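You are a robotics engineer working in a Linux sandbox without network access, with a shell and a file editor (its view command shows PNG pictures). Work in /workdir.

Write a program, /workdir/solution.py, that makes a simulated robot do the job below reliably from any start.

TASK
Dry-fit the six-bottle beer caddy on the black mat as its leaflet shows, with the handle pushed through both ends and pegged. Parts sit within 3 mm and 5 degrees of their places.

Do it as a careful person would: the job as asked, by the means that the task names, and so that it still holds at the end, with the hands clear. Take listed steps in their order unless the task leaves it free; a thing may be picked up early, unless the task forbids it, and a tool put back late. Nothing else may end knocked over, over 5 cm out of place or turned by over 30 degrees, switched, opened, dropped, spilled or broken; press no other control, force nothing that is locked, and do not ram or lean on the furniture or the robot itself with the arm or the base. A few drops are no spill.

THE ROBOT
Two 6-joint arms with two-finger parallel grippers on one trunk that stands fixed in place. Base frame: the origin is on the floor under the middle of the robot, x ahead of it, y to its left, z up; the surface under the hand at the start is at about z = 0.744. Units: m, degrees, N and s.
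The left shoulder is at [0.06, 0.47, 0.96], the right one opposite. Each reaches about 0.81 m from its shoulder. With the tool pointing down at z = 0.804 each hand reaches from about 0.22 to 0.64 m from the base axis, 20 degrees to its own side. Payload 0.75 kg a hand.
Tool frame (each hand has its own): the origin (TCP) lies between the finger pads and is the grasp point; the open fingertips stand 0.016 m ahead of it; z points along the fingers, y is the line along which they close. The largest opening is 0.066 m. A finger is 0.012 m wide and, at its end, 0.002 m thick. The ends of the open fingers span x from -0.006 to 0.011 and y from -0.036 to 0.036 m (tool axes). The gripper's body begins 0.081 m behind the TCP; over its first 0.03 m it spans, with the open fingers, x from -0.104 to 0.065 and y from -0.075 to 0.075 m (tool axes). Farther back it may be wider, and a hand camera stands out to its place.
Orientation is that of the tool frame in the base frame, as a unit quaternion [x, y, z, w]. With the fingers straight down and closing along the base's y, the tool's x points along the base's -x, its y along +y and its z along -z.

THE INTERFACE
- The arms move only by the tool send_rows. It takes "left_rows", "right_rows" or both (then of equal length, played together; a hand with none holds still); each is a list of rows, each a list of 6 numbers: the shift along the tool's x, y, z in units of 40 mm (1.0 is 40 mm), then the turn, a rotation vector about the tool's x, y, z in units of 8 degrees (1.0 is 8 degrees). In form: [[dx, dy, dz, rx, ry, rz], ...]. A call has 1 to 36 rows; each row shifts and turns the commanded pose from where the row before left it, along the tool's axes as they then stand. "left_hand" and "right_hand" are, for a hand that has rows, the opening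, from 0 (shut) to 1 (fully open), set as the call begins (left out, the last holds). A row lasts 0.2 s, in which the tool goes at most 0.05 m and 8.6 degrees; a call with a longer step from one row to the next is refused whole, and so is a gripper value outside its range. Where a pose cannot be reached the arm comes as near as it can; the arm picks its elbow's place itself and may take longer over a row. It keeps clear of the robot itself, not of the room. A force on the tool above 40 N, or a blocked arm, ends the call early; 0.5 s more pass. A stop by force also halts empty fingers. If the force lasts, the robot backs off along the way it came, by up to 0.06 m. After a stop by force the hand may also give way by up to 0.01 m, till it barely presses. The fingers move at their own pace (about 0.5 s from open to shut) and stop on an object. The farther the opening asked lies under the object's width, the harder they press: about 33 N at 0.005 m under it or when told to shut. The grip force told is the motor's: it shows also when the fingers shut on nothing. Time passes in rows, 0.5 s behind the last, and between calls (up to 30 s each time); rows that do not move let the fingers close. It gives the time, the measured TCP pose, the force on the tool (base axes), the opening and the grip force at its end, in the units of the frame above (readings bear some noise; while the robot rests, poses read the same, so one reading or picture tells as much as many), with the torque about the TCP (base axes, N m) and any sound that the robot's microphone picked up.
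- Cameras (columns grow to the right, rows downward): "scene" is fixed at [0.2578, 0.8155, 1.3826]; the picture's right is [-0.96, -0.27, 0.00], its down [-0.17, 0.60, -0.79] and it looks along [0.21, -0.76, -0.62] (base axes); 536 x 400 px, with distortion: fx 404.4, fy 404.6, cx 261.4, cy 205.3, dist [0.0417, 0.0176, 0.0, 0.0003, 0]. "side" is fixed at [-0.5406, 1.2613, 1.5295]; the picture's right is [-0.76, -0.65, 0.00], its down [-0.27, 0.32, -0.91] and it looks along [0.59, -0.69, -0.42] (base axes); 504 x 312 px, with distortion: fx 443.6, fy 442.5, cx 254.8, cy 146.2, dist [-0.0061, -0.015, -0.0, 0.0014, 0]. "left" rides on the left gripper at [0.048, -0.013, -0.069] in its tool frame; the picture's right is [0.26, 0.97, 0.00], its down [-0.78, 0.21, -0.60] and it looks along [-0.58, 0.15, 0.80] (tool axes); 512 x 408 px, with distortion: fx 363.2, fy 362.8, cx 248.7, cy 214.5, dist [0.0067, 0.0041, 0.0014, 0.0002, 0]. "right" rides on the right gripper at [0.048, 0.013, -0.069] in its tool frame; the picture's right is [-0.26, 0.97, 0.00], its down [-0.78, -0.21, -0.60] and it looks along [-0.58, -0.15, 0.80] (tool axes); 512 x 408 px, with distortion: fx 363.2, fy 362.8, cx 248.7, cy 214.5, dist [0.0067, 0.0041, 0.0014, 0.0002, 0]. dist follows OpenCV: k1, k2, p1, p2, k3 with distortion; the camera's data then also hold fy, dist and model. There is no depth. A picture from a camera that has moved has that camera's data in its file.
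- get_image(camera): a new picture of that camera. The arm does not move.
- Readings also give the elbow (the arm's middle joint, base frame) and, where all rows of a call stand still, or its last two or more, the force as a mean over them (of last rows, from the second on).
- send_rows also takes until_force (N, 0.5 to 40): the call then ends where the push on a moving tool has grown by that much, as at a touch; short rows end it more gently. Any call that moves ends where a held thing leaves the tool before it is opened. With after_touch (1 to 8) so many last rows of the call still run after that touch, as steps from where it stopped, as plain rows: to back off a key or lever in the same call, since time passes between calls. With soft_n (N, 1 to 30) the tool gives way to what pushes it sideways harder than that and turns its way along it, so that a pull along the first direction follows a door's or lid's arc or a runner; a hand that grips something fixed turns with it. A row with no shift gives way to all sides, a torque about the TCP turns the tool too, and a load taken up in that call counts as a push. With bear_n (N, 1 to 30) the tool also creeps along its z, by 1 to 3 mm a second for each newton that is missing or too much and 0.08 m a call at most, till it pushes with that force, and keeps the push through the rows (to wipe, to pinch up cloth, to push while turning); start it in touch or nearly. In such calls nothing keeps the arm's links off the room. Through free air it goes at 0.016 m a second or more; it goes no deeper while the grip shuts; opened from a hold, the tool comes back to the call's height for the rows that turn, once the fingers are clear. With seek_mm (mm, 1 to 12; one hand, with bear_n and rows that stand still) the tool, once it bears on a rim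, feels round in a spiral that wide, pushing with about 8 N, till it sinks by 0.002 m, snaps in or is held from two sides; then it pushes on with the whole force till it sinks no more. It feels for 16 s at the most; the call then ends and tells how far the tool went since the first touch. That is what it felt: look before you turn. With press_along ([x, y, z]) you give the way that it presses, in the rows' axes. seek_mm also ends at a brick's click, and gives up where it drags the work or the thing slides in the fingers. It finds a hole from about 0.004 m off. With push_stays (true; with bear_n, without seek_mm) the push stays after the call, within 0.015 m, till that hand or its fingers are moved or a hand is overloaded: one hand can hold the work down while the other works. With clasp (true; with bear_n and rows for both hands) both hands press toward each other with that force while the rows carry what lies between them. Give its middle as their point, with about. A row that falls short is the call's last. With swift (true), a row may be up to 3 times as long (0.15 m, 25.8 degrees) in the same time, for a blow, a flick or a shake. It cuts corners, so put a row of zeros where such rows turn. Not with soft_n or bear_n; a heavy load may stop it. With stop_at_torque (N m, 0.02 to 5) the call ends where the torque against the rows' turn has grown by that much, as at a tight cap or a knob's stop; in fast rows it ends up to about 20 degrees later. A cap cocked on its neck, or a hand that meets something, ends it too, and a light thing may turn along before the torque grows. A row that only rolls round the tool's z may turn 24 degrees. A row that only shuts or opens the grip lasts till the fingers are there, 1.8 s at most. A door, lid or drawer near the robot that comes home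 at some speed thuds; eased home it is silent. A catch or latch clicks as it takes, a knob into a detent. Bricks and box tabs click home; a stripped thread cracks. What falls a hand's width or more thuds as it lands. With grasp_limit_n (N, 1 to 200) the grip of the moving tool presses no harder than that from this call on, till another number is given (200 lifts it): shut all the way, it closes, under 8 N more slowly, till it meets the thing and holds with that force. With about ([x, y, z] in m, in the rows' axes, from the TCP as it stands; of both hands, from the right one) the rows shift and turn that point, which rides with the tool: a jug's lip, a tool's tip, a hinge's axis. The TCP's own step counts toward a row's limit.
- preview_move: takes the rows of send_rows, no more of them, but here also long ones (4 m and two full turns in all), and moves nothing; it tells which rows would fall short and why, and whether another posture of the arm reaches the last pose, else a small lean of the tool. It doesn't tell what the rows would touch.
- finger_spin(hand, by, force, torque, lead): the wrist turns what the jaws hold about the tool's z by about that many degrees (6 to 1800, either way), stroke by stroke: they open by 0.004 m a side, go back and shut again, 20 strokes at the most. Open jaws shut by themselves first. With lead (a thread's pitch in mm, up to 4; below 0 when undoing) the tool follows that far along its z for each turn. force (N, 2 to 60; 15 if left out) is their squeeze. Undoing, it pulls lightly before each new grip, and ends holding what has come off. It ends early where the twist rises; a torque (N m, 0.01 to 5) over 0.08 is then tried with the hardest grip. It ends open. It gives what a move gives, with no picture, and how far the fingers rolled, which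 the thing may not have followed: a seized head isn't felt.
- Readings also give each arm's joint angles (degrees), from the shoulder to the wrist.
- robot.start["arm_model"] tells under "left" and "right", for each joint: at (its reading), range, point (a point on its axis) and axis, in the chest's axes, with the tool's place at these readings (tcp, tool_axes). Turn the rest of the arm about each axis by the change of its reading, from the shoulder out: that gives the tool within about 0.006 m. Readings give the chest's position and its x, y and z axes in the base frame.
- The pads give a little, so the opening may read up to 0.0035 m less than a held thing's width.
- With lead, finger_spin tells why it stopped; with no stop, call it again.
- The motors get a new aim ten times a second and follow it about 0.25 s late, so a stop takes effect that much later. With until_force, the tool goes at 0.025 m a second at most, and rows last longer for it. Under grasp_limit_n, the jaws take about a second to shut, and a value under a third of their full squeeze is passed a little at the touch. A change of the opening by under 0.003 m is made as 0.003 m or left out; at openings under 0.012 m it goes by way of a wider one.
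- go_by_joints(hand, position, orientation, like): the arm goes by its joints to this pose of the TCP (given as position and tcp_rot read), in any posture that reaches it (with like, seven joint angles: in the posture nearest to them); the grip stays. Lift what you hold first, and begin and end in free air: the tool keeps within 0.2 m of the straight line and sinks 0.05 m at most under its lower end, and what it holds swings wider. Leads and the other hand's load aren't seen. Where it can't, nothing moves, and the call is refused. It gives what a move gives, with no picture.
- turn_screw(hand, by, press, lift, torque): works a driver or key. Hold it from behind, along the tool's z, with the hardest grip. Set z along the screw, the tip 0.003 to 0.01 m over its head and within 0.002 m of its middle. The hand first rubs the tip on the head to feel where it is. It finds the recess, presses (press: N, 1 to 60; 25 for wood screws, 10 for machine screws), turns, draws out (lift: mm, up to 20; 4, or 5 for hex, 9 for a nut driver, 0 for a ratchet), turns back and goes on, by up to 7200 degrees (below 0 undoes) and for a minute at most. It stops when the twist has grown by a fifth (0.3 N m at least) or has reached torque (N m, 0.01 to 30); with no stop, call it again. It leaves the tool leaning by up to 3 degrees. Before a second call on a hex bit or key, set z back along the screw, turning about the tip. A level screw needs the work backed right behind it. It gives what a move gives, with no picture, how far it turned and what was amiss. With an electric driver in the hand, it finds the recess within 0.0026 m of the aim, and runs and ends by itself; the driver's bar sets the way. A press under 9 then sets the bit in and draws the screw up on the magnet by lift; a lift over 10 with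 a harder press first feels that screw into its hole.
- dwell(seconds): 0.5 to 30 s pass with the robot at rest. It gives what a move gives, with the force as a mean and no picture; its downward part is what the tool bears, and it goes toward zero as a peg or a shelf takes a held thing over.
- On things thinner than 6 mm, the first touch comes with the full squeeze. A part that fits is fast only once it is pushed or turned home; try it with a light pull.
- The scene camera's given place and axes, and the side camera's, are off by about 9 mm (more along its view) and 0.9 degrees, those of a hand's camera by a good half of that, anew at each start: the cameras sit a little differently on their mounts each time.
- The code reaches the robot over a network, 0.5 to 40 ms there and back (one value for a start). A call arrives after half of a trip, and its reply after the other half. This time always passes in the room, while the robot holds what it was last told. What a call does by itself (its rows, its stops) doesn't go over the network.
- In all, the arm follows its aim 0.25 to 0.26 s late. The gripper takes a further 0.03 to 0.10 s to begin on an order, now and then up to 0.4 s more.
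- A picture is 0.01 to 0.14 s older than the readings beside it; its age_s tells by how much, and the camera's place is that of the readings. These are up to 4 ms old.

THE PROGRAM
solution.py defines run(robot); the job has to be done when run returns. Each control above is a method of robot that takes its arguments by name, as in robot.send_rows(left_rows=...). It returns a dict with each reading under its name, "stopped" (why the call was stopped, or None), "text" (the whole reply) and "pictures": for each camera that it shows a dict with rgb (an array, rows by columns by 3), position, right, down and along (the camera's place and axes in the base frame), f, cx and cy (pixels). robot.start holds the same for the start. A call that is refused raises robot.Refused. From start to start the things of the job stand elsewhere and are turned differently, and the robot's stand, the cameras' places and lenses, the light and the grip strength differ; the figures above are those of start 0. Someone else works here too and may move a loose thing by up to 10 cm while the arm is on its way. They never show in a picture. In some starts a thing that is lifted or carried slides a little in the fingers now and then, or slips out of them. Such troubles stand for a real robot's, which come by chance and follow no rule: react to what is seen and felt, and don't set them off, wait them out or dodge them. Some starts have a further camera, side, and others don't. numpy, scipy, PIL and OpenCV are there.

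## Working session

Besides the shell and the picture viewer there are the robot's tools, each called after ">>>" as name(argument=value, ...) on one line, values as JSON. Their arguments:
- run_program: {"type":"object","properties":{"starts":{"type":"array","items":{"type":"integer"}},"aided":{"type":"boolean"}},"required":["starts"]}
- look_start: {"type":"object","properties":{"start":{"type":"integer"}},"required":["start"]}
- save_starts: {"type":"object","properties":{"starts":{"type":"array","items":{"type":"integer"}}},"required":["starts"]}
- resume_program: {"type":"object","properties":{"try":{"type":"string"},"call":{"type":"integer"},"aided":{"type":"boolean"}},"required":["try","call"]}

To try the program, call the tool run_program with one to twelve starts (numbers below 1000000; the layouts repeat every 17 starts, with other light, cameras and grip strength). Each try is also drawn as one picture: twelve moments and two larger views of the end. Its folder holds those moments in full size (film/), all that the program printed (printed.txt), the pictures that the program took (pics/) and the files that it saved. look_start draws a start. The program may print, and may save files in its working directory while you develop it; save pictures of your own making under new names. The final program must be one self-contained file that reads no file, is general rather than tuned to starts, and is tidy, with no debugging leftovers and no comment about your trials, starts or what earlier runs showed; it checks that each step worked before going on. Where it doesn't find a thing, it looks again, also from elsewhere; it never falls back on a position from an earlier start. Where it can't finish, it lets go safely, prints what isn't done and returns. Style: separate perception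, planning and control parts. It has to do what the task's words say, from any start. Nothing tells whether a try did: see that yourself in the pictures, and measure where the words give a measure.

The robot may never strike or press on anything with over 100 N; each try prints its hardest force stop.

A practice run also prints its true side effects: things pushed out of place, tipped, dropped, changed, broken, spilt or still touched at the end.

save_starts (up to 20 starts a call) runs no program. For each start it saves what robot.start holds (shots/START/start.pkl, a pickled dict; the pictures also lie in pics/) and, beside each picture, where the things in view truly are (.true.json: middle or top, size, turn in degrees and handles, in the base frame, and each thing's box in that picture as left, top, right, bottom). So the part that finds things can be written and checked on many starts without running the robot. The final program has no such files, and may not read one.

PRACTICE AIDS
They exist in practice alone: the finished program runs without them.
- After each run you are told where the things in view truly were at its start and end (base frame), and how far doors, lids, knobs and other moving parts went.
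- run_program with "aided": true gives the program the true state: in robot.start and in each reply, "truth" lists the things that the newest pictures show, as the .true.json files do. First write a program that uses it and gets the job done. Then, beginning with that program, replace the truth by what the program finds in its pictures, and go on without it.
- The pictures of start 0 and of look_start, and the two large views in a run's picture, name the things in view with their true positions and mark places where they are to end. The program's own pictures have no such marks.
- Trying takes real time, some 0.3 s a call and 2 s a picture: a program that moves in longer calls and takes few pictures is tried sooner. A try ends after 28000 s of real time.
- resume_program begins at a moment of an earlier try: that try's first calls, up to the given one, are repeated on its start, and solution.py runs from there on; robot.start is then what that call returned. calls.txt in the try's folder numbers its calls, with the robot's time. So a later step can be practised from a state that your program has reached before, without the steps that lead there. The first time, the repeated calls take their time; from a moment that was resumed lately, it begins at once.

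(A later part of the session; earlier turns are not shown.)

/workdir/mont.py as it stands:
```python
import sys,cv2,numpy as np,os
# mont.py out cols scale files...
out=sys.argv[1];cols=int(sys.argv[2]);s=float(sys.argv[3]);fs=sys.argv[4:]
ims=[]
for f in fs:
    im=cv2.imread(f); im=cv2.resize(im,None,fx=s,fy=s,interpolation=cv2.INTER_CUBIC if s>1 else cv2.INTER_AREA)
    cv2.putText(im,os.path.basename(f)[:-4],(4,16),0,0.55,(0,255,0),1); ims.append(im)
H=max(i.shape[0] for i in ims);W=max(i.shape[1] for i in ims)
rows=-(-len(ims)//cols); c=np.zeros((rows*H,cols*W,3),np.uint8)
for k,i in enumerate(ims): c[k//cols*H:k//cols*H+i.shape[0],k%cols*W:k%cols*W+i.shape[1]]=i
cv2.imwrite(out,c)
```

```bash
cd /workdir; cat > dev/base0.py <<'E'
import numpy as np, pickle, cv2, time
from scipy.spatial.transform import Rotation as Ro
np.set_printoptions(precision=4,suppress=True,linewidth=160)
def rot(v): return Ro.from_rotvec(v).as_matrix()
def rvec(R): return Ro.from_matrix(R).as_rotvec()
def T_(R,p):
    T=np.eye(4);T[:3,:3]=R;T[:3,3]=p;return T
def inv(T): return T_(T[:3,:3].T,-T[:3,:3].T@T[:3,3])
def Rz(a): return rot([0,0,a])
def Ry(a): return rot([0,a,0])
def Rx(a): return rot([a,0,0])
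DOWN=np.diag([-1.,1,-1])
def ori(yaw=0,pitch=0,roll=0):
    return Ro.from_euler('ZYX',[yaw,-pitch,roll],degrees=True).as_matrix()@DOWN
SH={'left':np.array([0.06,0.47,0.96]),'right':np.array([0.06,-0.47,0.96])}
SG={'left':np.array([-1,1,1,-1,1,-1.]),'right':np.ones(6)}
LU=np.hypot(0.3,0.0595);AU=np.arctan2(0.0595,0.3);LF=0.3;LT=0.1997
LIM=np.radians([[-175,175],[-104,70],[2,178],[-175,175],[-105,126],[-175,175]])
def fk(h,q):
    q=q*SG[h]; R=Rz(q[0])@Ry(q[1]); e=SH[h]+R@[0.0595,0,0.3]; R=R@Ry(q[2]); w=e+R@[0,0,LF]
    R=R@Rz(q[3])@Ry(q[4])@Rz(q[5]); return T_(R,w+R@[0,0,LT])
def ik(h,T,flip=False):
    w=T[:3,3]-T[:3,2]*LT-SH[h]; d=np.linalg.norm(w)
    if d>LU+LF: return None
    q1=np.arctan2(w[1],w[0]); el=np.arccos((d*d-LU*LU-LF*LF)/(2*LU*LF))
    a=np.arctan2(np.hypot(w[0],w[1]),w[2])-np.arctan2(LF*np.sin(el),LU+LF*np.cos(el))
    q2=a-AU;q3=el+AU
    M=(Rz(q1)@Ry(q2+q3)).T@T[:3,:3]
    s=-1 if flip else 1
    q5=s*np.arccos(np.clip(M[2,2],-1,1));q4=np.arctan2(s*M[1,2],s*M[0,2]);q6=np.arctan2(s*M[2,1],-s*M[2,0])
    q=np.array([q1,q2,q3,q4,q5,q6])*SG[h]
    if (q<LIM[:,0]).any() or (q>LIM[:,1]).any(): return None
    return q
CAM={'left':T_(Ro.from_matrix(np.array([[0.2565,0.9665,0],[-0.7757,0.2059,-0.5966],[-0.5766,0.153,0.8026]]).T).as_matrix(),[0.0477,-0.0127,-0.0697]),
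     'right':T_(Ro.from_matrix(np.array([[-0.2565,0.9665,0],[-0.7757,-0.2059,-0.5966],[-0.5766,-0.153,0.8026]]).T).as_matrix(),[0.0477,0.0127,-0.0697])}
def pose(r,h): return T_(Ro.from_quat(r[h+'_tcp_rot']).as_matrix(),r[h+'_position'])
def rows_to(T0,T1,step=0.04,ang=7.5):
    rv=rvec(T0[:3,:3].T@T1[:3,:3]);d=T1[:3,3]-T0[:3,3]
    n=int(max(1,np.ceil(np.linalg.norm(d)/step),np.ceil(np.degrees(np.linalg.norm(rv))/ang)))
    rows=[];R=T0[:3,:3]
    for i in range(n):
        rows.append([float(x) for x in np.r_[R.T@d/n/0.04,np.degrees(rv)/n/8]]); R=R@rot(rv/n)
    return rows
def lookat(h,c,t,pref=0,rolls=range(-180,180,10)):
    c=np.array(c,float);a=np.array(t,float)-c;a/=np.linalg.norm(a);best=None
    x=np.cross(a,[0.3,0.1,1]);x/=np.linalg.norm(x);B=np.c_[x,np.cross(a,x),a]
    for r in rolls:
        T=T_(B@Rz(np.radians(r)),c)@inv(CAM[h]);q=ik(h,T)
        if q is None or np.linalg.norm(T[:3,3]-T[:3,2]*LT-SH[h])>0.595 or abs(q[4])<0.15: continue
        sc=T[2,2]+0.15*abs(q[5])+0.15*abs(q[3])
        if best is None or sc<best[0]: best=(sc,T,q)
    return None if best is None else best[1]
class Bot:
    def __init__(s,robot):
        s.robot=robot;s.r=robot.start;s.cmd={h:pose(s.r,h) for h in SH};s.log=[('start',None,None,robot.start)]
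    def send(s,h,rows,hand=None,**k):
        a={h+'_rows':rows}
        if hand is not None: a[h+'_hand']=hand
        s.r=s.robot.send_rows(**a,**k); s.log.append(('move',h,s.cmd[h].copy(),s.r))
        T=pose(s.r,h)
        print(len(s.log)-1,h,'cmd',s.cmd[h][:3,3],'err mm',(1000*(T[:3,3]-s.cmd[h][:3,3])).round(1),'deg',np.degrees(rvec(T[:3,:3]@s.cmd[h][:3,:3].T)).round(2),'F',s.r[h+'_contact_force'],'w',s.r[h+'_gripper_width'],s.r['stopped'])
    def go(s,h,T,hand=None,step=0.04,wait=2,**k):
        rows=rows_to(s.cmd[h],T,step)+[[0.]*6]*wait
        s.cmd[h]=T.copy()
        while rows:
            s.send(h,rows[:36],hand,**k);rows=rows[36:]
    def goq(s,h,T,hand=None):
        q0=ik(h,s.cmd[h]);q1=ik(h,T);rows=[];Tp=s.cmd[h]
        n=int(np.ceil(np.abs(q1-q0).max()/0.07))+1
        for i in range(1,n+1):
            Ti=fk(h,q0+(q1-q0)*i/n);rows+=rows_to(Tp,Ti);Tp=Ti
        rows+=[[0.]*6]*2;s.cmd[h]=T.copy()
        while rows:
            s.send(h,rows[:36],hand);rows=rows[36:]
    def pic(s,c):
        r=s.robot.get_image(camera=c);s.log.append(('pic',c,s.r,r));print(len(s.log)-1,'pic',c);return r
    def save(s): pickle.dump(s.log,open('log.pkl','wb'))
E
cat > dev/ex1.py <<'E'
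VIEWS=[
('left',(0.42,0.05,1.02),(0.55,0,0.76)),
('left',(0.50,0.10,0.95),(0.55,0.03,0.76)),
('left',(0.50,0.13,0.88),(0.552,0.10,0.76)),
('left',(0.56,0.13,0.96),(0.76,0.02,0.80)),
('left',(0.62,0.13,0.90),(0.76,0.02,0.80)),
('left',(0.62,0.2,0.90),(0.76,0.12,0.80)),
('left',(0.62,0.15,1.0),(0.82,0.05,0.90)),
('left',(0.62,0.25,1.0),(0.84,0.17,0.92)),
('left',(0.50,0.22,0.90),(0.55,0.22,0.76)),
('left',(0.52,0.32,0.87),(0.53,0.22,0.76)),
('left',(0.50,0.12,0.86),(0.53,0.19,0.765)),
('left',(0.30,0.2,0.92),(0.33,0.22,0.76)),
('left',(0.33,0.07,0.92),(0.35,0.09,0.76)),
('left',(0.33,0.0,1.05),(0.35,0.0,0.76)),
('left',(0.45,-0.03,0.95),(0.505,-0.33,0.87)),
('left',(0.46,-0.05,0.85),(0.505,-0.21,0.78)),
('left',(0.35,0.25,1.1),(0.45,0.25,0.76)),
('right',(0.33,-0.07,0.92),(0.35,-0.09,0.76)),
('right',(0.22,-0.29,0.93),(0.335,-0.29,0.78)),
('right',(0.20,-0.29,0.84),(0.335,-0.29,0.78)),
('right',(0.26,-0.40,1.05),(0.47,-0.37,0.87)),
('right',(0.30,-0.60,1.05),(0.50,-0.40,0.87)),
('right',(0.48,-0.70,0.92),(0.505,-0.40,0.87)),
('right',(0.45,-0.58,0.87),(0.44,-0.40,0.85)),
('right',(0.45,-0.58,0.84),(0.45,-0.40,0.78)),
('right',(0.50,-0.58,0.99),(0.505,-0.40,0.96)),
('right',(0.35,-0.58,1.1),(0.505,-0.40,0.96)),
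('right',(0.40,-0.37,1.2),(0.505,-0.37,0.9)),
]
def run(robot):
    b=Bot(robot)
    for h,c,t in VIEWS:
        T=lookat(h,c,t)
        if T is None: print('no',h,c);continue
        b.goq(h,T);b.pic(h)
    b.save()
if __name__=='__main__':
    for h,c,t in VIEWS:
        T=lookat(h,c,t)
        if T is None: print('no',h,c);continue
        P=np.array([[x,y,z,1] for x in(-.104,.065) for y in(-.075,.075) for z in(-.081,-.11)])@T.T
        print(h,c,T[:3,3],T[:3,2],np.degrees(ik(h,T)).round(),P[:,2].min().round(3))
E
cat dev/base0.py dev/ex1.py > solution.py; python3 solution.py
```

```text
left (0.42, 0.05, 1.02) [0.4559 0.035  0.944 ] [-0.1686 -0.3135 -0.9345] [41. 51. 34. 20. 90. 37.] 0.98
left (0.5, 0.1, 0.95) [0.5213 0.0731 0.8718] [ 0.4431  0.2566 -0.8589] [ 50.  57.  38. -31.  80. -67.] 0.876
left (0.5, 0.13, 0.88) [0.5314 0.1102 0.8031] [-0.2132 -0.4079 -0.8878] [28. 62. 41. 28. 78. 21.] 0.823
left (0.56, 0.13, 0.96) [0.6199 0.0953 0.91  ] [ 0.1667 -0.6414 -0.7489] [25. 56. 37. 35. 62. 11.] 0.91
left (0.62, 0.13, 0.9) [0.6797 0.0856 0.8581] [ 0.8955  0.0517 -0.4421] [ 42.  68.  36. -66.  44. -37.] 0.789
left (0.62, 0.2, 0.9) [0.6833 0.1657 0.8541] [ 0.6864  0.1789 -0.7049] [ 35.  64.  34. -40.  56. -35.] 0.846
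left (0.62, 0.15, 1.0) [0.6887 0.1135 0.9649] [ 0.3625 -0.8426 -0.3982] [19. 59. 35. 62. 50. 10.] 0.923
left (0.62, 0.25, 1.0) [0.6953 0.2226 0.9705] [ 0.5295 -0.2018 -0.824 ] [ 21.  51.  33.  -0.  62. -13.] 0.992
left (0.5, 0.22, 0.9) [0.5269 0.2204 0.8189] [-0.2819  0.112  -0.9529] [ 27.  62.  36.   2. 100.   3.] 0.863
left (0.52, 0.32, 0.87) [0.5254 0.2641 0.8056] [-0.0552 -0.1096 -0.9924] [ 21.  42.  76.   8.  63. -77.] 0.875
left (0.5, 0.12, 0.86) [0.5199 0.168  0.7922] [-0.1352  0.119  -0.9837] [34. 62. 40. -1. 88. 73.] 0.855
left (0.3, 0.2, 0.92) [0.3139 0.2113 0.8365] [-0.3857  0.3583 -0.8502] [45. 34. 90.  1. 88.  8.] 0.847
left (0.33, 0.07, 0.92) [0.3389 0.0816 0.8358] [-0.4038  0.4194 -0.813 ] [ 53.  64.  33.   4. 118.  10.] 0.84
left (0.33, 0.0, 1.05) [ 0.3341 -0.0008  0.9647] [-0.4833 -0.254  -0.8378] [49. 47. 41. 33. 99. 62.] 0.966
left (0.45, -0.03, 0.95) [ 0.4656 -0.1106  0.9266] [ 0.3332 -0.5853 -0.7391] [ 54.  53.  41.   6.  44. -57.] 0.92
left (0.46, -0.05, 0.85) [ 0.4827 -0.1249  0.8157] [ 0.6069 -0.4462 -0.6577] [ 59.  67.  38. -33.  33. -43.] 0.81
left (0.35, 0.25, 1.1) [0.3723 0.2507 1.0176] [-0.3112  0.2045 -0.9281] [ 35.  20.  74.   1. 108.   2.] 1.054
right (0.33, -0.07, 0.92) [ 0.3388 -0.0814  0.8358] [-0.4304 -0.3723 -0.8223] [ 52.  62.  37.   7. 115.  14.] 0.842
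right (0.22, -0.29, 0.93) [ 0.2704 -0.2899  0.861 ] [ 0.0156  0.0339 -0.9993] [ 40.  -2. 134.   1.  46.  27.] 0.938
right (0.2, -0.29, 0.84) [ 0.2773 -0.2906  0.8036] [ 0.4999 -0.1596 -0.8512] [ 61.  10. 144. -62.  36.  91.] 0.821
right (0.26, -0.4, 1.05) [ 0.3232 -0.3908  0.9933] [ 0.2165  0.1006 -0.9711] [ 15. -23. 127.   3.  63.  -4.] 1.054
right (0.3, -0.6, 1.05) [ 0.35   -0.5496  1.0025] [ 0.1952  0.3139 -0.9292] [-30. -11. 116.  22.  75. -90.] 1.052
right (0.48, -0.7, 0.92) [ 0.4865 -0.6163  0.9041] [-0.1069  0.7091 -0.6969] [ -33.   43.   66.   34.  103. -125.] 0.907
right (0.45, -0.58, 0.87) [ 0.4448 -0.4955  0.8587] [-0.2141  0.724  -0.6558] [ -22.   35.   92.   36.   89. -134.] 0.856
right (0.45, -0.58, 0.84) [ 0.4495 -0.4996  0.8112] [-0.1746  0.581  -0.795 ] [ -19.   36.   96.   31.   75. -129.] 0.827
right (0.5, -0.58, 0.99) [ 0.5018 -0.4961  0.9741] [-0.1498  0.7021 -0.6962] [ -19.   32.   72.   39.  102. -114.] 0.977
right (0.35, -0.58, 1.1) [ 0.3971 -0.5248  1.055 ] [ 0.1837  0.3597 -0.9148] [-23.  -6. 101.  24.  84. -83.] 1.1
right (0.4, -0.37, 1.2) [ 0.4264 -0.37    1.1188] [-0.2979  0.0077 -0.9546] [ 13.  18.  56.   5. 123.   1.] 1.16
```

```bash
cd /workdir; python3 - <<'E'
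s=open('dev/ex1.py').read()
s=s.replace("    b=Bot(robot)\n","    b=Bot(robot)\n    b.goq('right',T_(ori(0),[0.25,-0.4,1.1]))\n")
open('dev/ex1.py','w').write(s)
E
cat dev/base0.py dev/ex1.py > solution.py
```

```text
(no output)
```

>>> run_program(starts=[4], aided=true)

```text
start 4: the program ran to its end; ended at 131 s after 58 calls; force stops 0; side effects: none; picture: runs/004_start4/film.png
truly, at the start (base frame, m): caddy floor middle [0.552, -0.002, 0.751], turned -90.0 degrees; end panel middle [0.505, -0.332, 0.874], turned 0.0 degrees; pale slat middle [0.419, 0.395, 0.763], turned 0.0 degrees; red slat middle [0.419, 0.227, 0.763], turned 0.0 degrees; pale slat middle [0.419, 0.311, 0.763], turned 0.0 degrees; top rail middle [0.35, -0.002, 0.757], turned -90.0 degrees; short divider middle [0.505, -0.207, 0.781], turned 0.0 degrees; handle peg middle [0.567, 0.271, 0.772], turned -176.0 degrees; end panel middle [0.505, -0.395, 0.874], turned 0.0 degrees; pale slat middle [0.419, 0.353, 0.763], turned 0.0 degrees; red slat middle [0.419, 0.185, 0.763], turned 0.0 degrees; pale slat middle [0.419, 0.269, 0.763], turned 0.0 degrees; top rail middle [0.412, -0.002, 0.757], turned -90.0 degrees; short divider middle [0.505, -0.267, 0.781], turned 0.0 degrees; handle peg middle [0.59, 0.177, 0.77], turned 119.0 degrees; long divider middle [0.335, -0.292, 0.786], turned -90.0 degrees
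truly, at the end (base frame, m): caddy floor middle [0.552, -0.002, 0.751], turned -90.0 degrees; end panel middle [0.505, -0.332, 0.874], turned 0.0 degrees; pale slat middle [0.419, 0.395, 0.763], turned 0.0 degrees; red slat middle [0.419, 0.227, 0.763], turned 0.0 degrees; pale slat middle [0.419, 0.311, 0.763], turned 0.0 degrees; top rail middle [0.35, -0.002, 0.757], turned -90.0 degrees; short divider middle [0.505, -0.207, 0.781], turned 0.0 degrees; handle peg middle [0.567, 0.277, 0.772], turned 178.0 degrees; end panel middle [0.505, -0.395, 0.874], turned 0.0 degrees; pale slat middle [0.419, 0.353, 0.763], turned 0.0 degrees; red slat middle [0.409, 0.185, 0.763], turned 0.0 degrees; pale slat middle [0.419, 0.269, 0.763], turned 0.0 degrees; top rail middle [0.412, -0.002, 0.757], turned -90.0 degrees; short divider middle [0.505, -0.267, 0.781], turned 0.0 degrees; handle peg middle [0.59, 0.177, 0.77], turned 119.0 degrees; long divider middle [0.335, -0.292, 0.786], turned -90.0 degrees
ne
21 pic left
22 left cmd [0.5199 0.168  0.7922] err mm [3.1 4.7 2.3] deg [ -3.18   1.23 -10.55] F [-21.6, 14.2, 1.9] w 0.0659 None
23 left cmd [0.5199 0.168  0.7922] err mm [ 0.9 -2.   1.4] deg [-0.62  0.39 -0.32] F [-22.2, 15.6, 2.0] w 0.0659 None
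24 pic left
25 left cmd [0.3139 0.2113 0.8365] err mm [ 2.  -2.2 -3.1] deg [0.3  0.27 0.1 ] F [9.1, -9.6, -5.8] w 0.0659 None
26 pic left
27 left cmd [0.3389 0.0816 0.8358] err mm [1.5 1.1 2.9] deg [ 0.23 -0.11 -0.  ] F [-16.7, 21.7, 0.8] w 0.0659 None
28 pic left
29 left cmd [ 0.3341 -0.0008  0.9647] err mm [ -0.9  -2.4 -10.7] deg [ 1.32  0.73 -0.42] F [8.1, -9.5, -3.3] w 0.0659 None
30 pic left
31 left cmd [ 0.4656 -0.1106  0.9266] err mm [0.7 0.5 3.4] deg [-0.05  0.24  0.36] F [-13.2, 18.7, -0.9] w 0.0659 None
32 pic left
33 left cmd [ 0.4827 -0.1249  0.8157] err mm [2.6 1.3 3.1] deg [ 0.22  0.26 -0.08] F [-7.5, 12.7, 5.5] w 0.0659 None
34 pic left
35 left cmd [0.3723 0.2507 1.0176] err mm [ 1.7 -5.5 -6.5] deg [ 0.07  0.66 -0.25] F [13.4, -10.5, 1.8] w 0.0659 None
36 pic left
37 right cmd [ 0.3388 -0.0814  0.8358] err mm [ 2.1 -0.7  2.5] deg [-0.17 -0.25 -0.05] F [-2.9, -4.5, 2.2] w 0.0659 None
38 pic right
39 right cmd [ 0.2704 -0.2899  0.861 ] err mm [ 0.2  1.8 -1.6] deg [-0.05  0.4   0.26] F [6.7, 6.4, -3.7] w 0.0659 None
40 pic right
41 right cmd [ 0.2773 -0.2906  0.8036] err mm [2.1 3.5 4.4] deg [ 0.88 -0.36 -0.28] F [0.2, 1.5, 4.1] w 0.0659 None
42 pic right
43 right cmd [ 0.3232 -0.3908  0.9933] err mm [-1.6  0.3 -4. ] deg [0.25 0.7  0.02] F [2.3, 1.2, -5.9] w 0.0659 None
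44 pic right
45 right cmd [ 0.35   -0.5496  1.0025] err mm [-1.6  1.5 -3.7] deg [ 1.03  0.32 -0.03] F [-6.5, 4.6, -4.5] w 0.0659 None
46 pic right
47 right cmd [ 0.4865 -0.6163  0.9041] err mm [-2.7  3.5 -4.4] deg [ 0.76  0.52 -0.22] F [-14.1, 9.2, 0.8] w 0.0659 None
48 pic right
49 right cmd [ 0.4448 -0.4955  0.8587] err mm [-2.1  1.7 -8.3] deg [1.18 1.2  0.17] F [11.8, -5.1, -6.0] w 0.0659 None
50 pic right
51 right cmd [ 0.4495 -0.4996  0.8112] err mm [ 1.6  0.8 -2.3] deg [ 1.19 -0.09 -0.03] F [3.8, -2.4, 2.1] w 0.0659 None
52 pic right
53 right cmd [ 0.5018 -0.4961  0.9741] err mm [ -0.    3.3 -14.6] deg [ 1.18  1.57 -0.14] F [1.3, 0.2, -7.6] w 0.0659 None
54 pic right
55 right cmd [ 0.3971 -0.5248  1.055 ] err mm [ 1.6  0.1 -5.3] deg [1.57 0.27 0.48] F [10.6, -4.6, 3.4] w 0.0659 None
56 pic right
57 right cmd [ 0.4264 -0.37    1.1188] err mm [-2.  -1.6  0.9] deg [0.78 0.08 0.2 ] F [-13.9, -3.8, -9.2] w 0.0659 None
58 pic right
```

```bash
cd /workdir; F=($(ls runs/004_start4/pics/*.png | grep -v 000_)); echo ${#F[@]}; python3 mont.py v/a.png 3 1.25 ${F[@]:0:9};python3 mont.py v/b.png 3 1.25 ${F[@]:9:9};python3 mont.py v/c.png 4 1 ${F[@]:18:12}
```

```text
28
```

View /workdir/v/a.png

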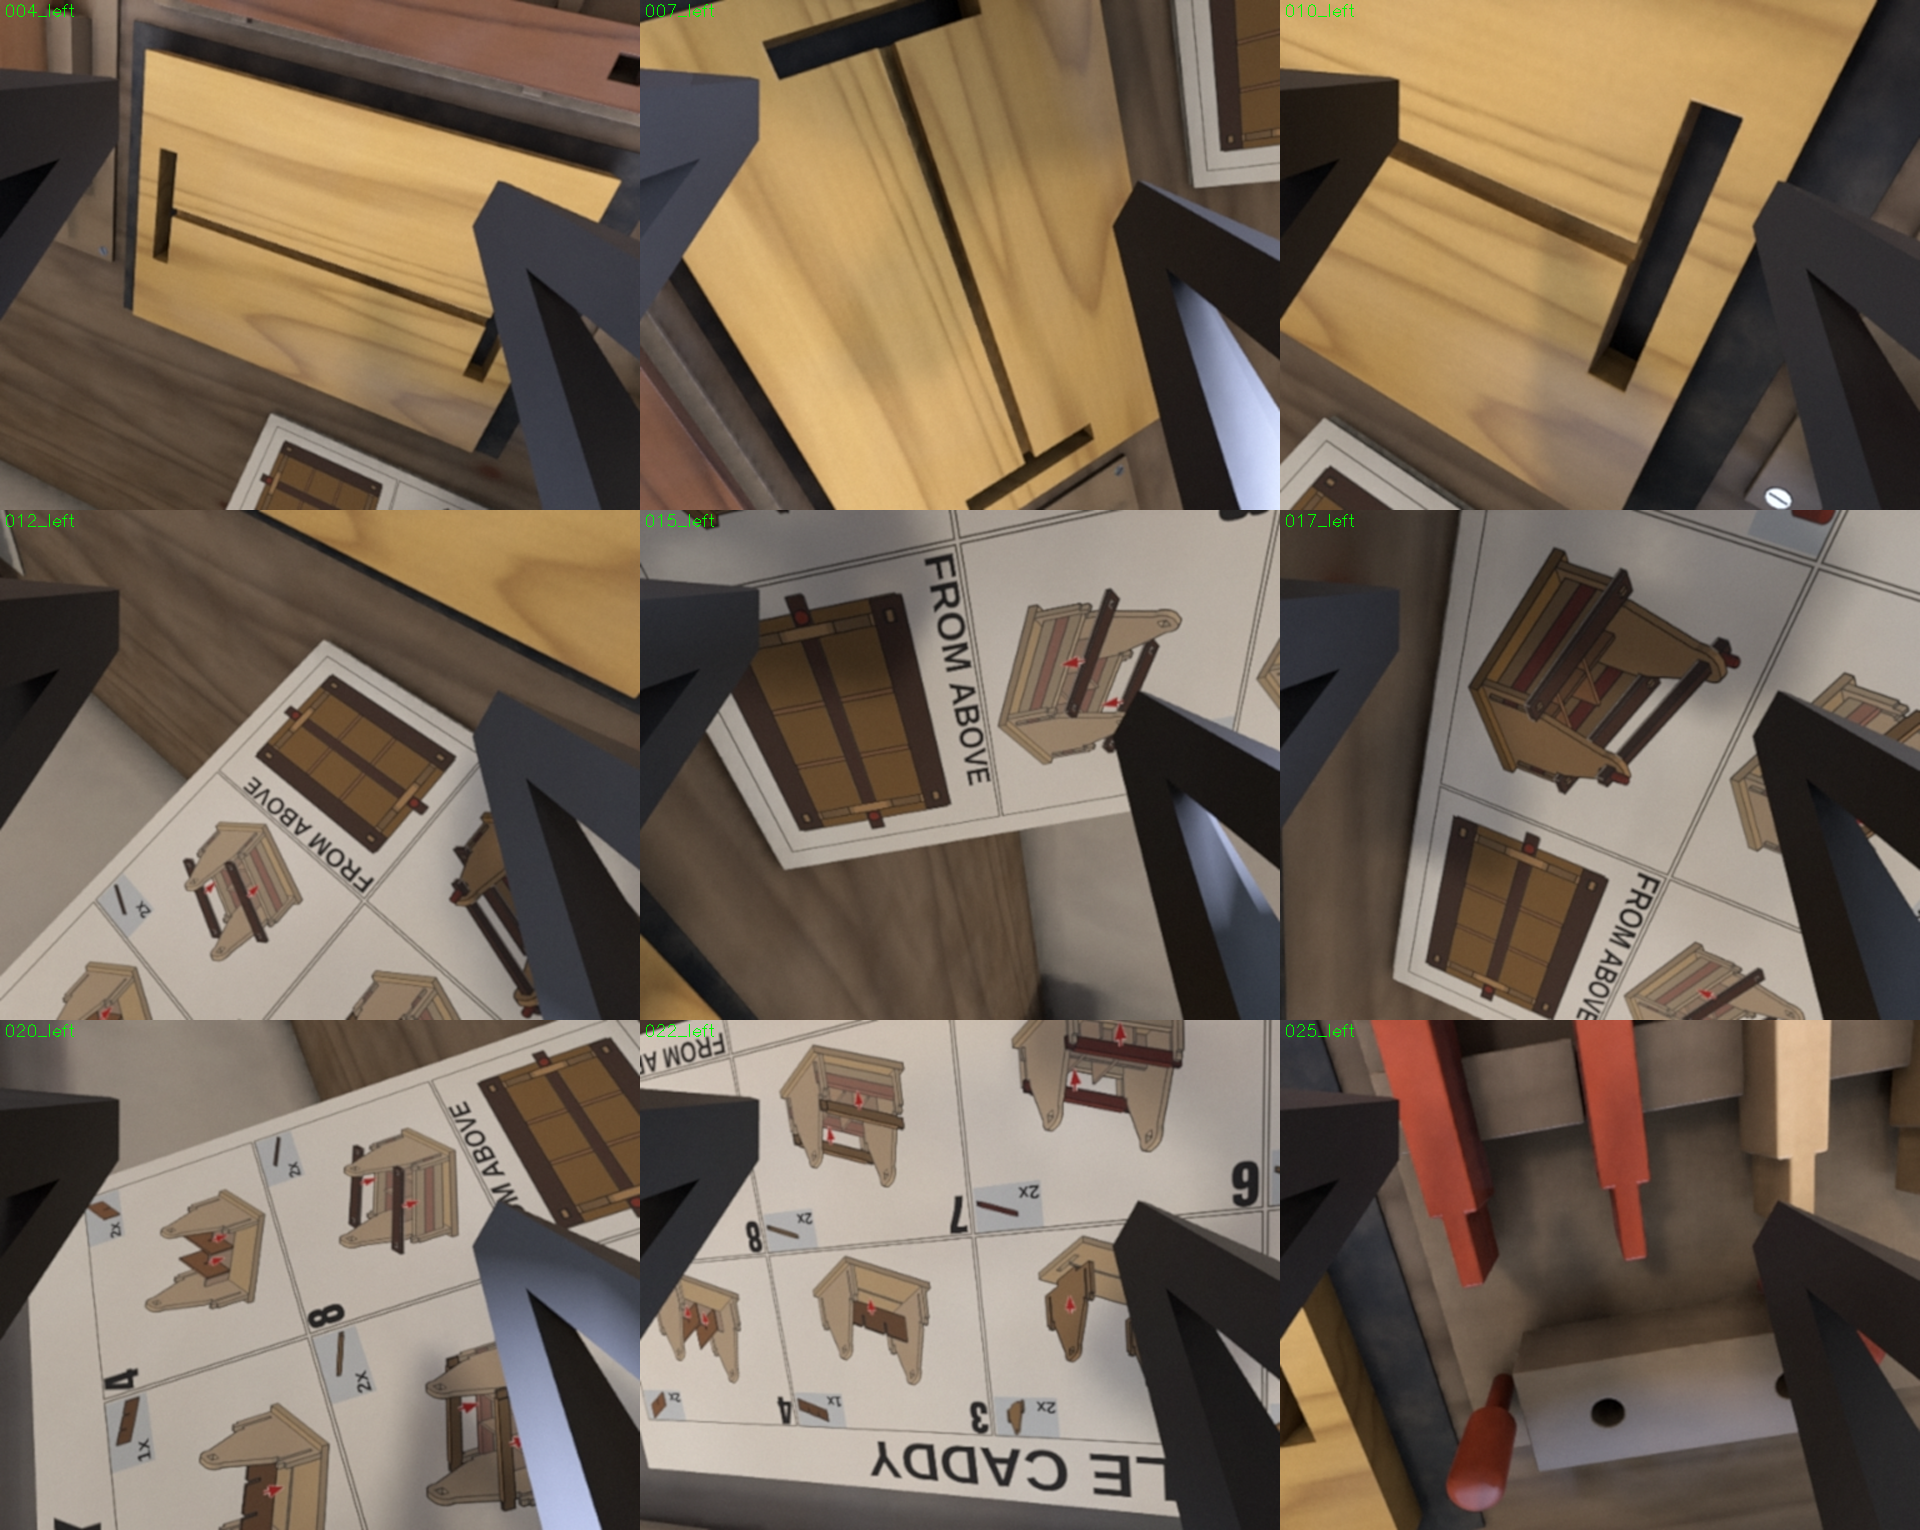

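View /workdir/v/b.png

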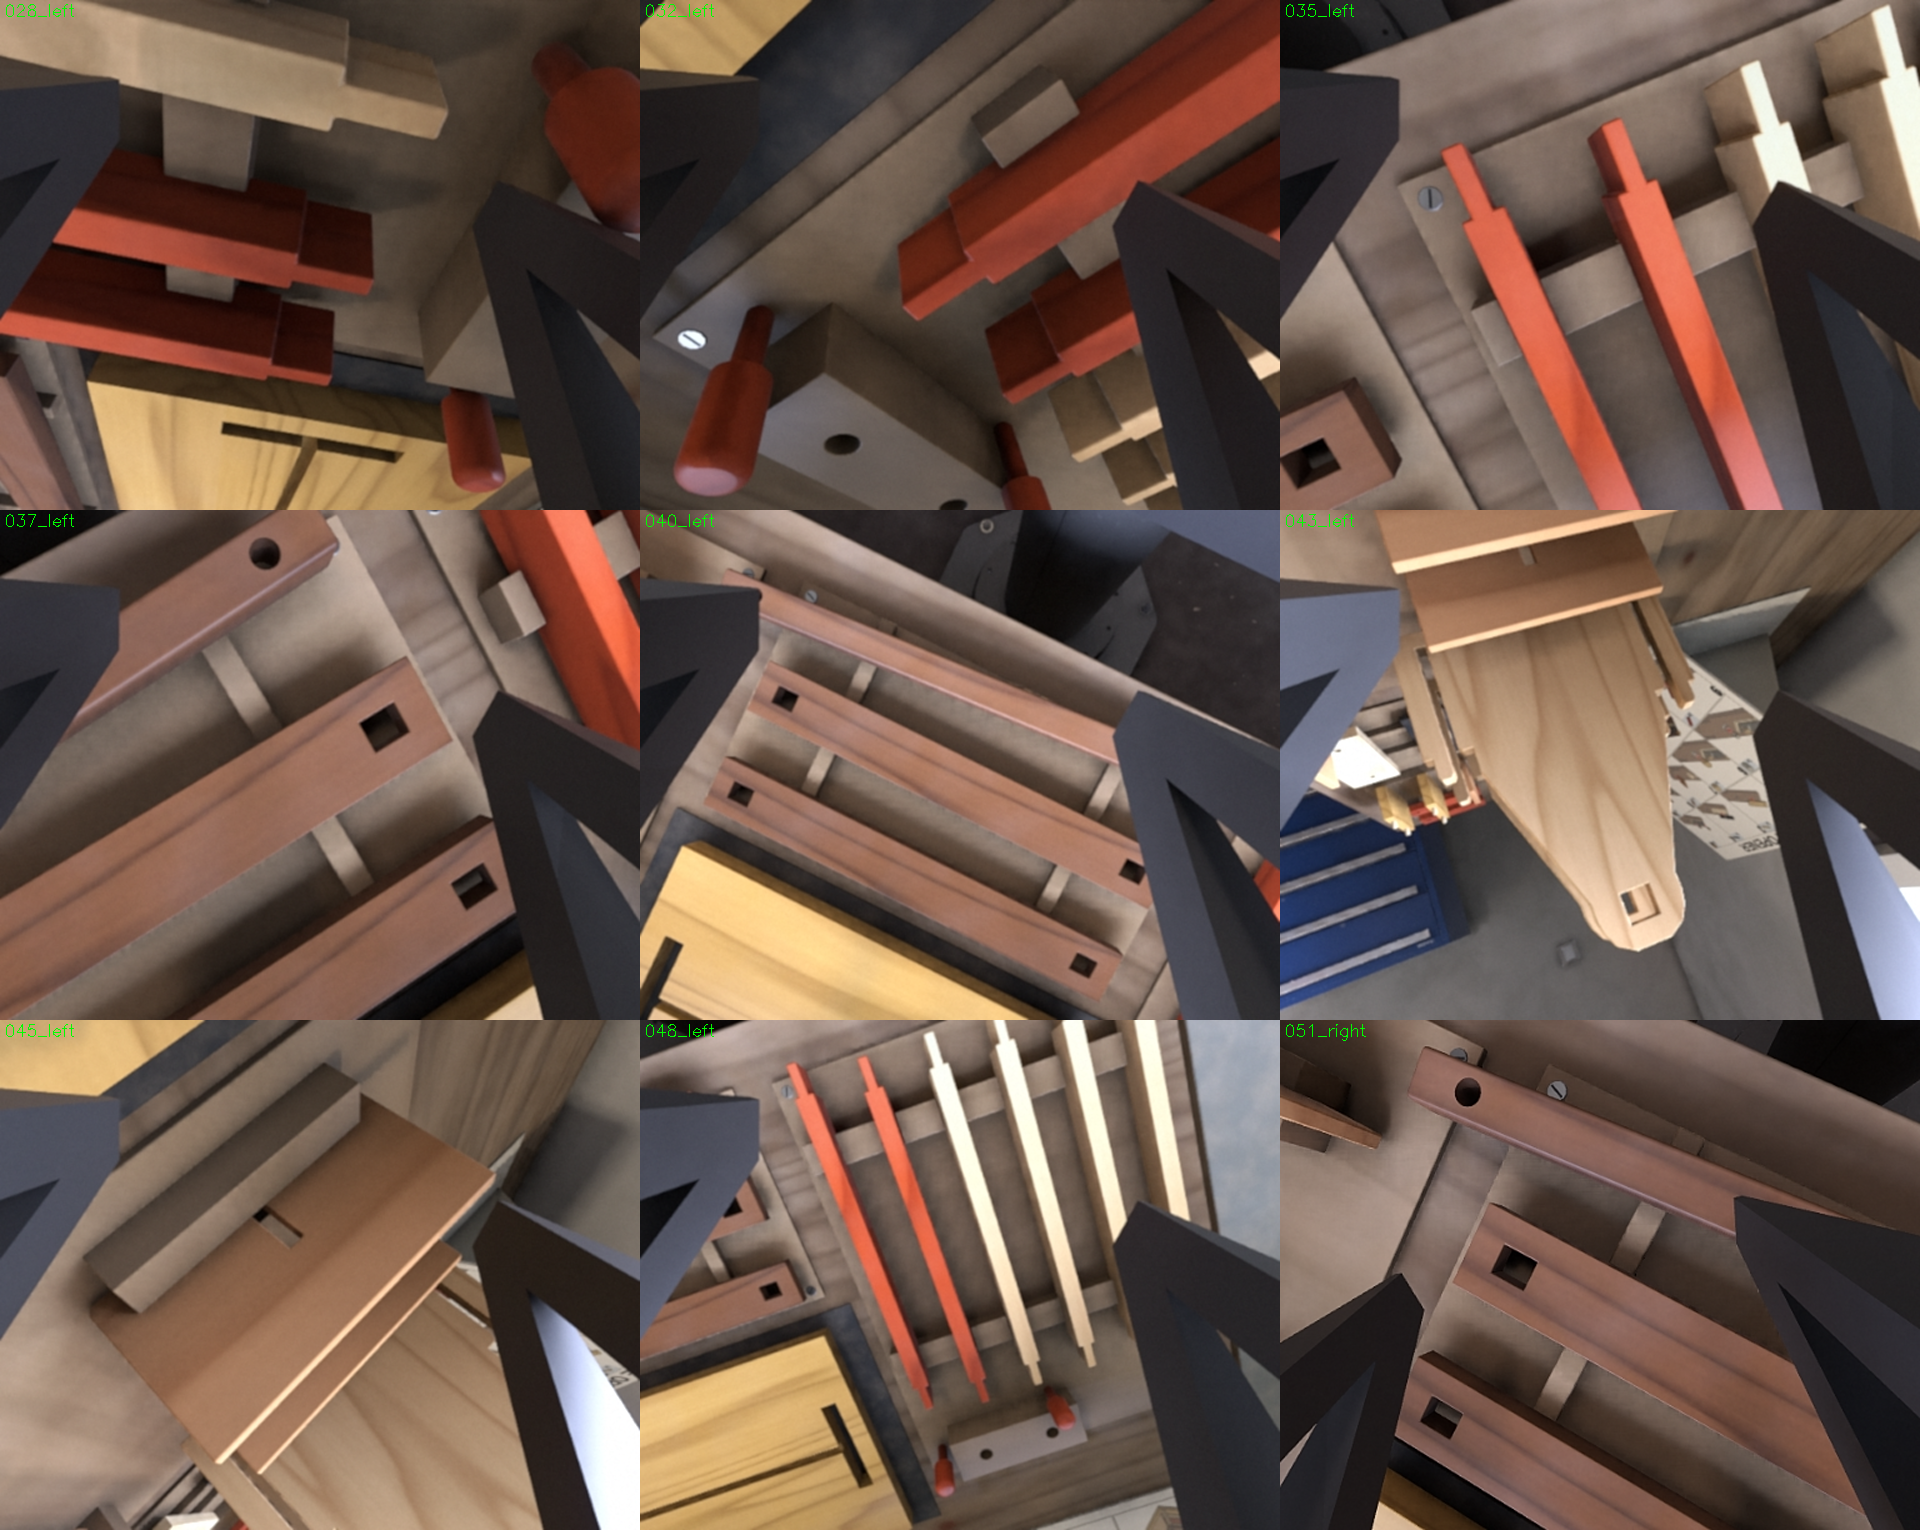

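View /workdir/v/c.png

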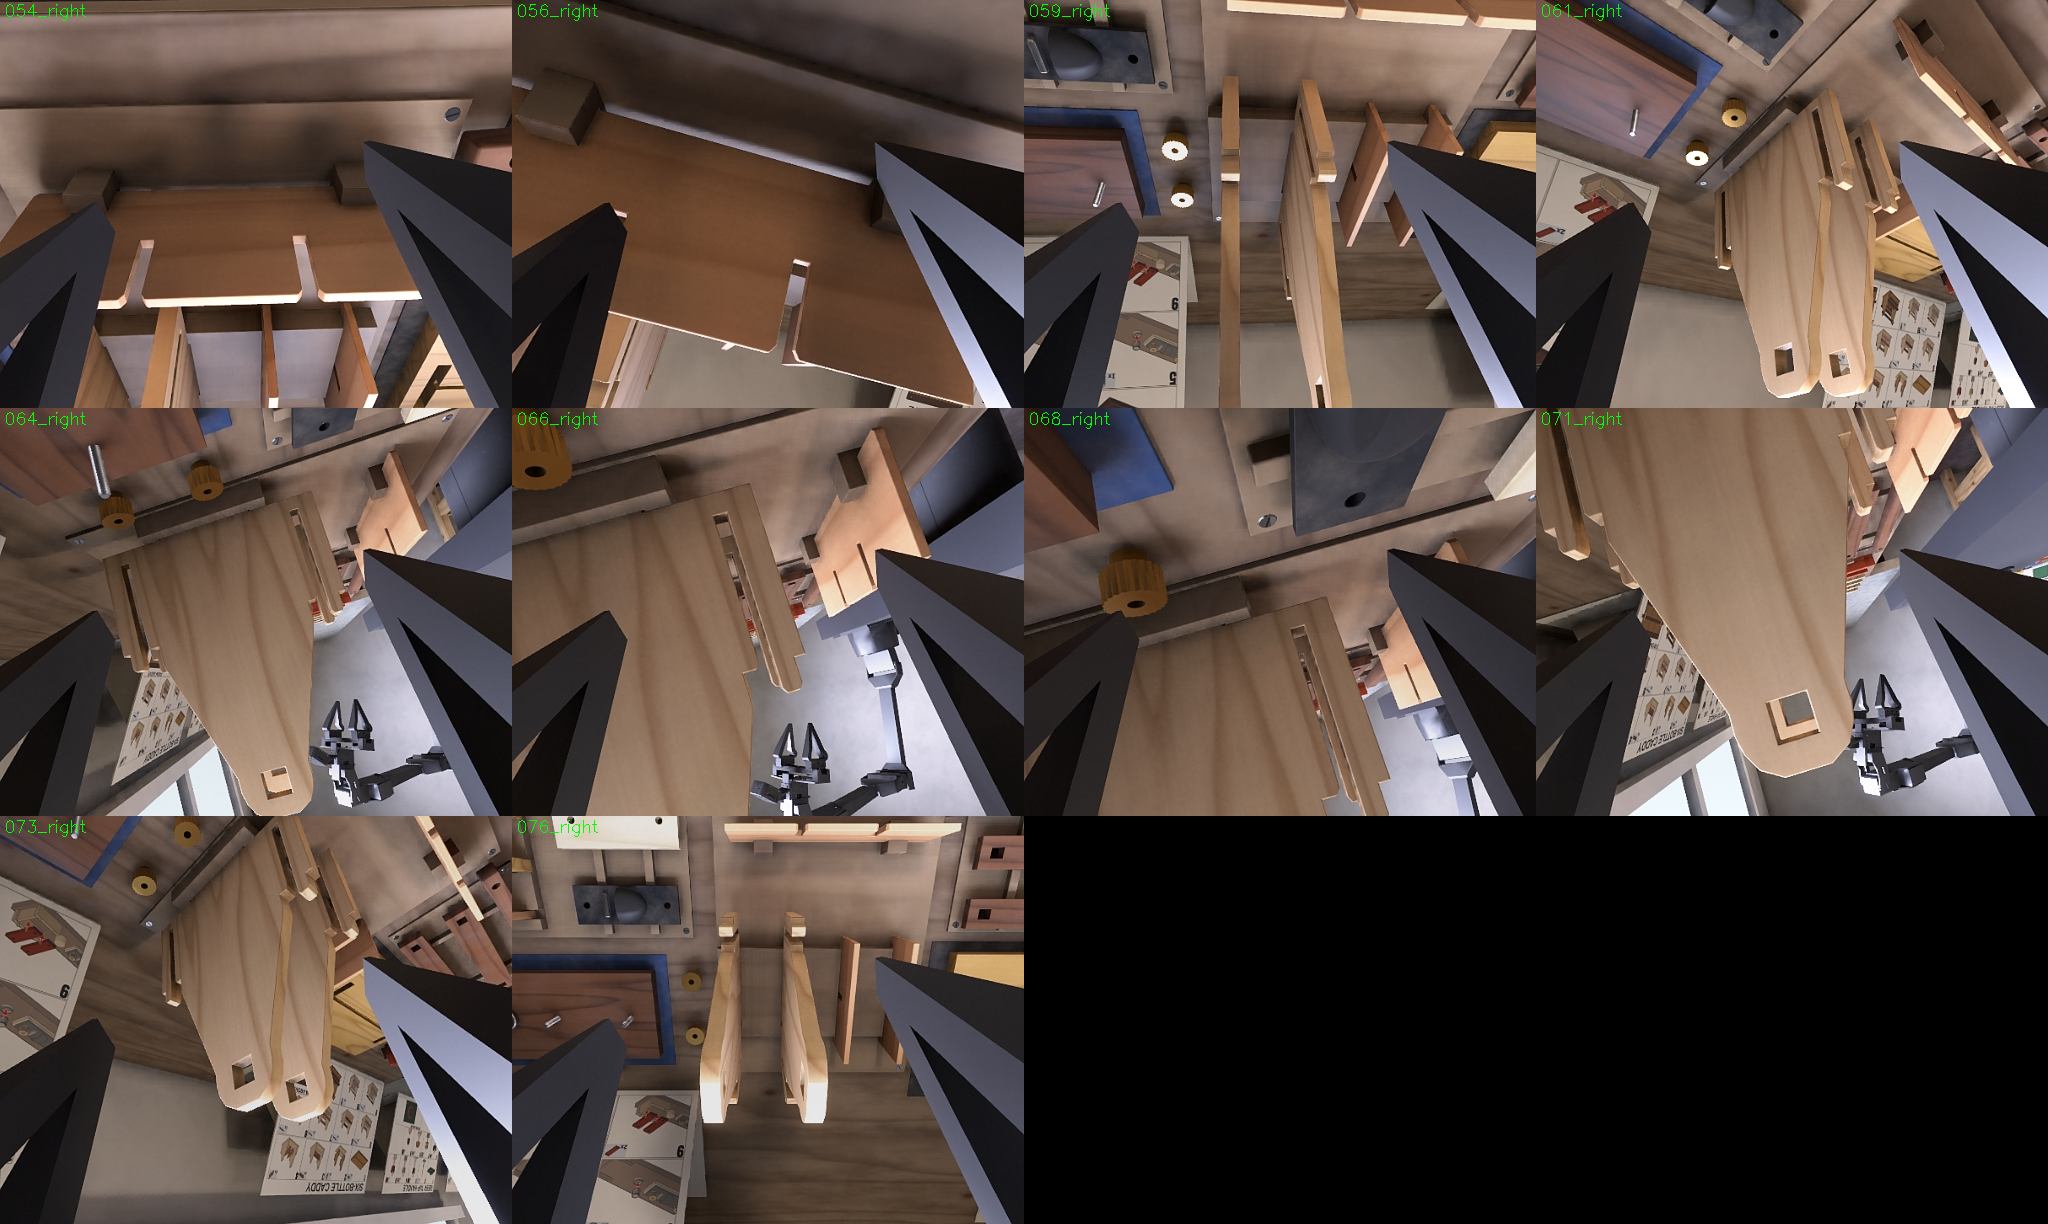

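```bash
cd /workdir; cat > grid.py <<'E'
import sys,cv2,numpy as np
# grid.py in out scale x0 y0 x1 y1 : zoom with ticks
im=cv2.imread(sys.argv[1]); s=int(sys.argv[3]); x0,y0,x1,y1=map(int,sys.argv[4:8])
im=cv2.resize(im[y0:y1,x0:x1],None,fx=s,fy=s,interpolation=cv2.INTER_CUBIC)
cv2.imwrite(sys.argv[2],im)
E
python3 grid.py runs/004_start4/pics/064_right.png v/a.png 4 90 60 370 408; python3 grid.py runs/004_start4/pics/066_right.png v/b.png 5 130 50 350 320
```

```text
(no output)
```

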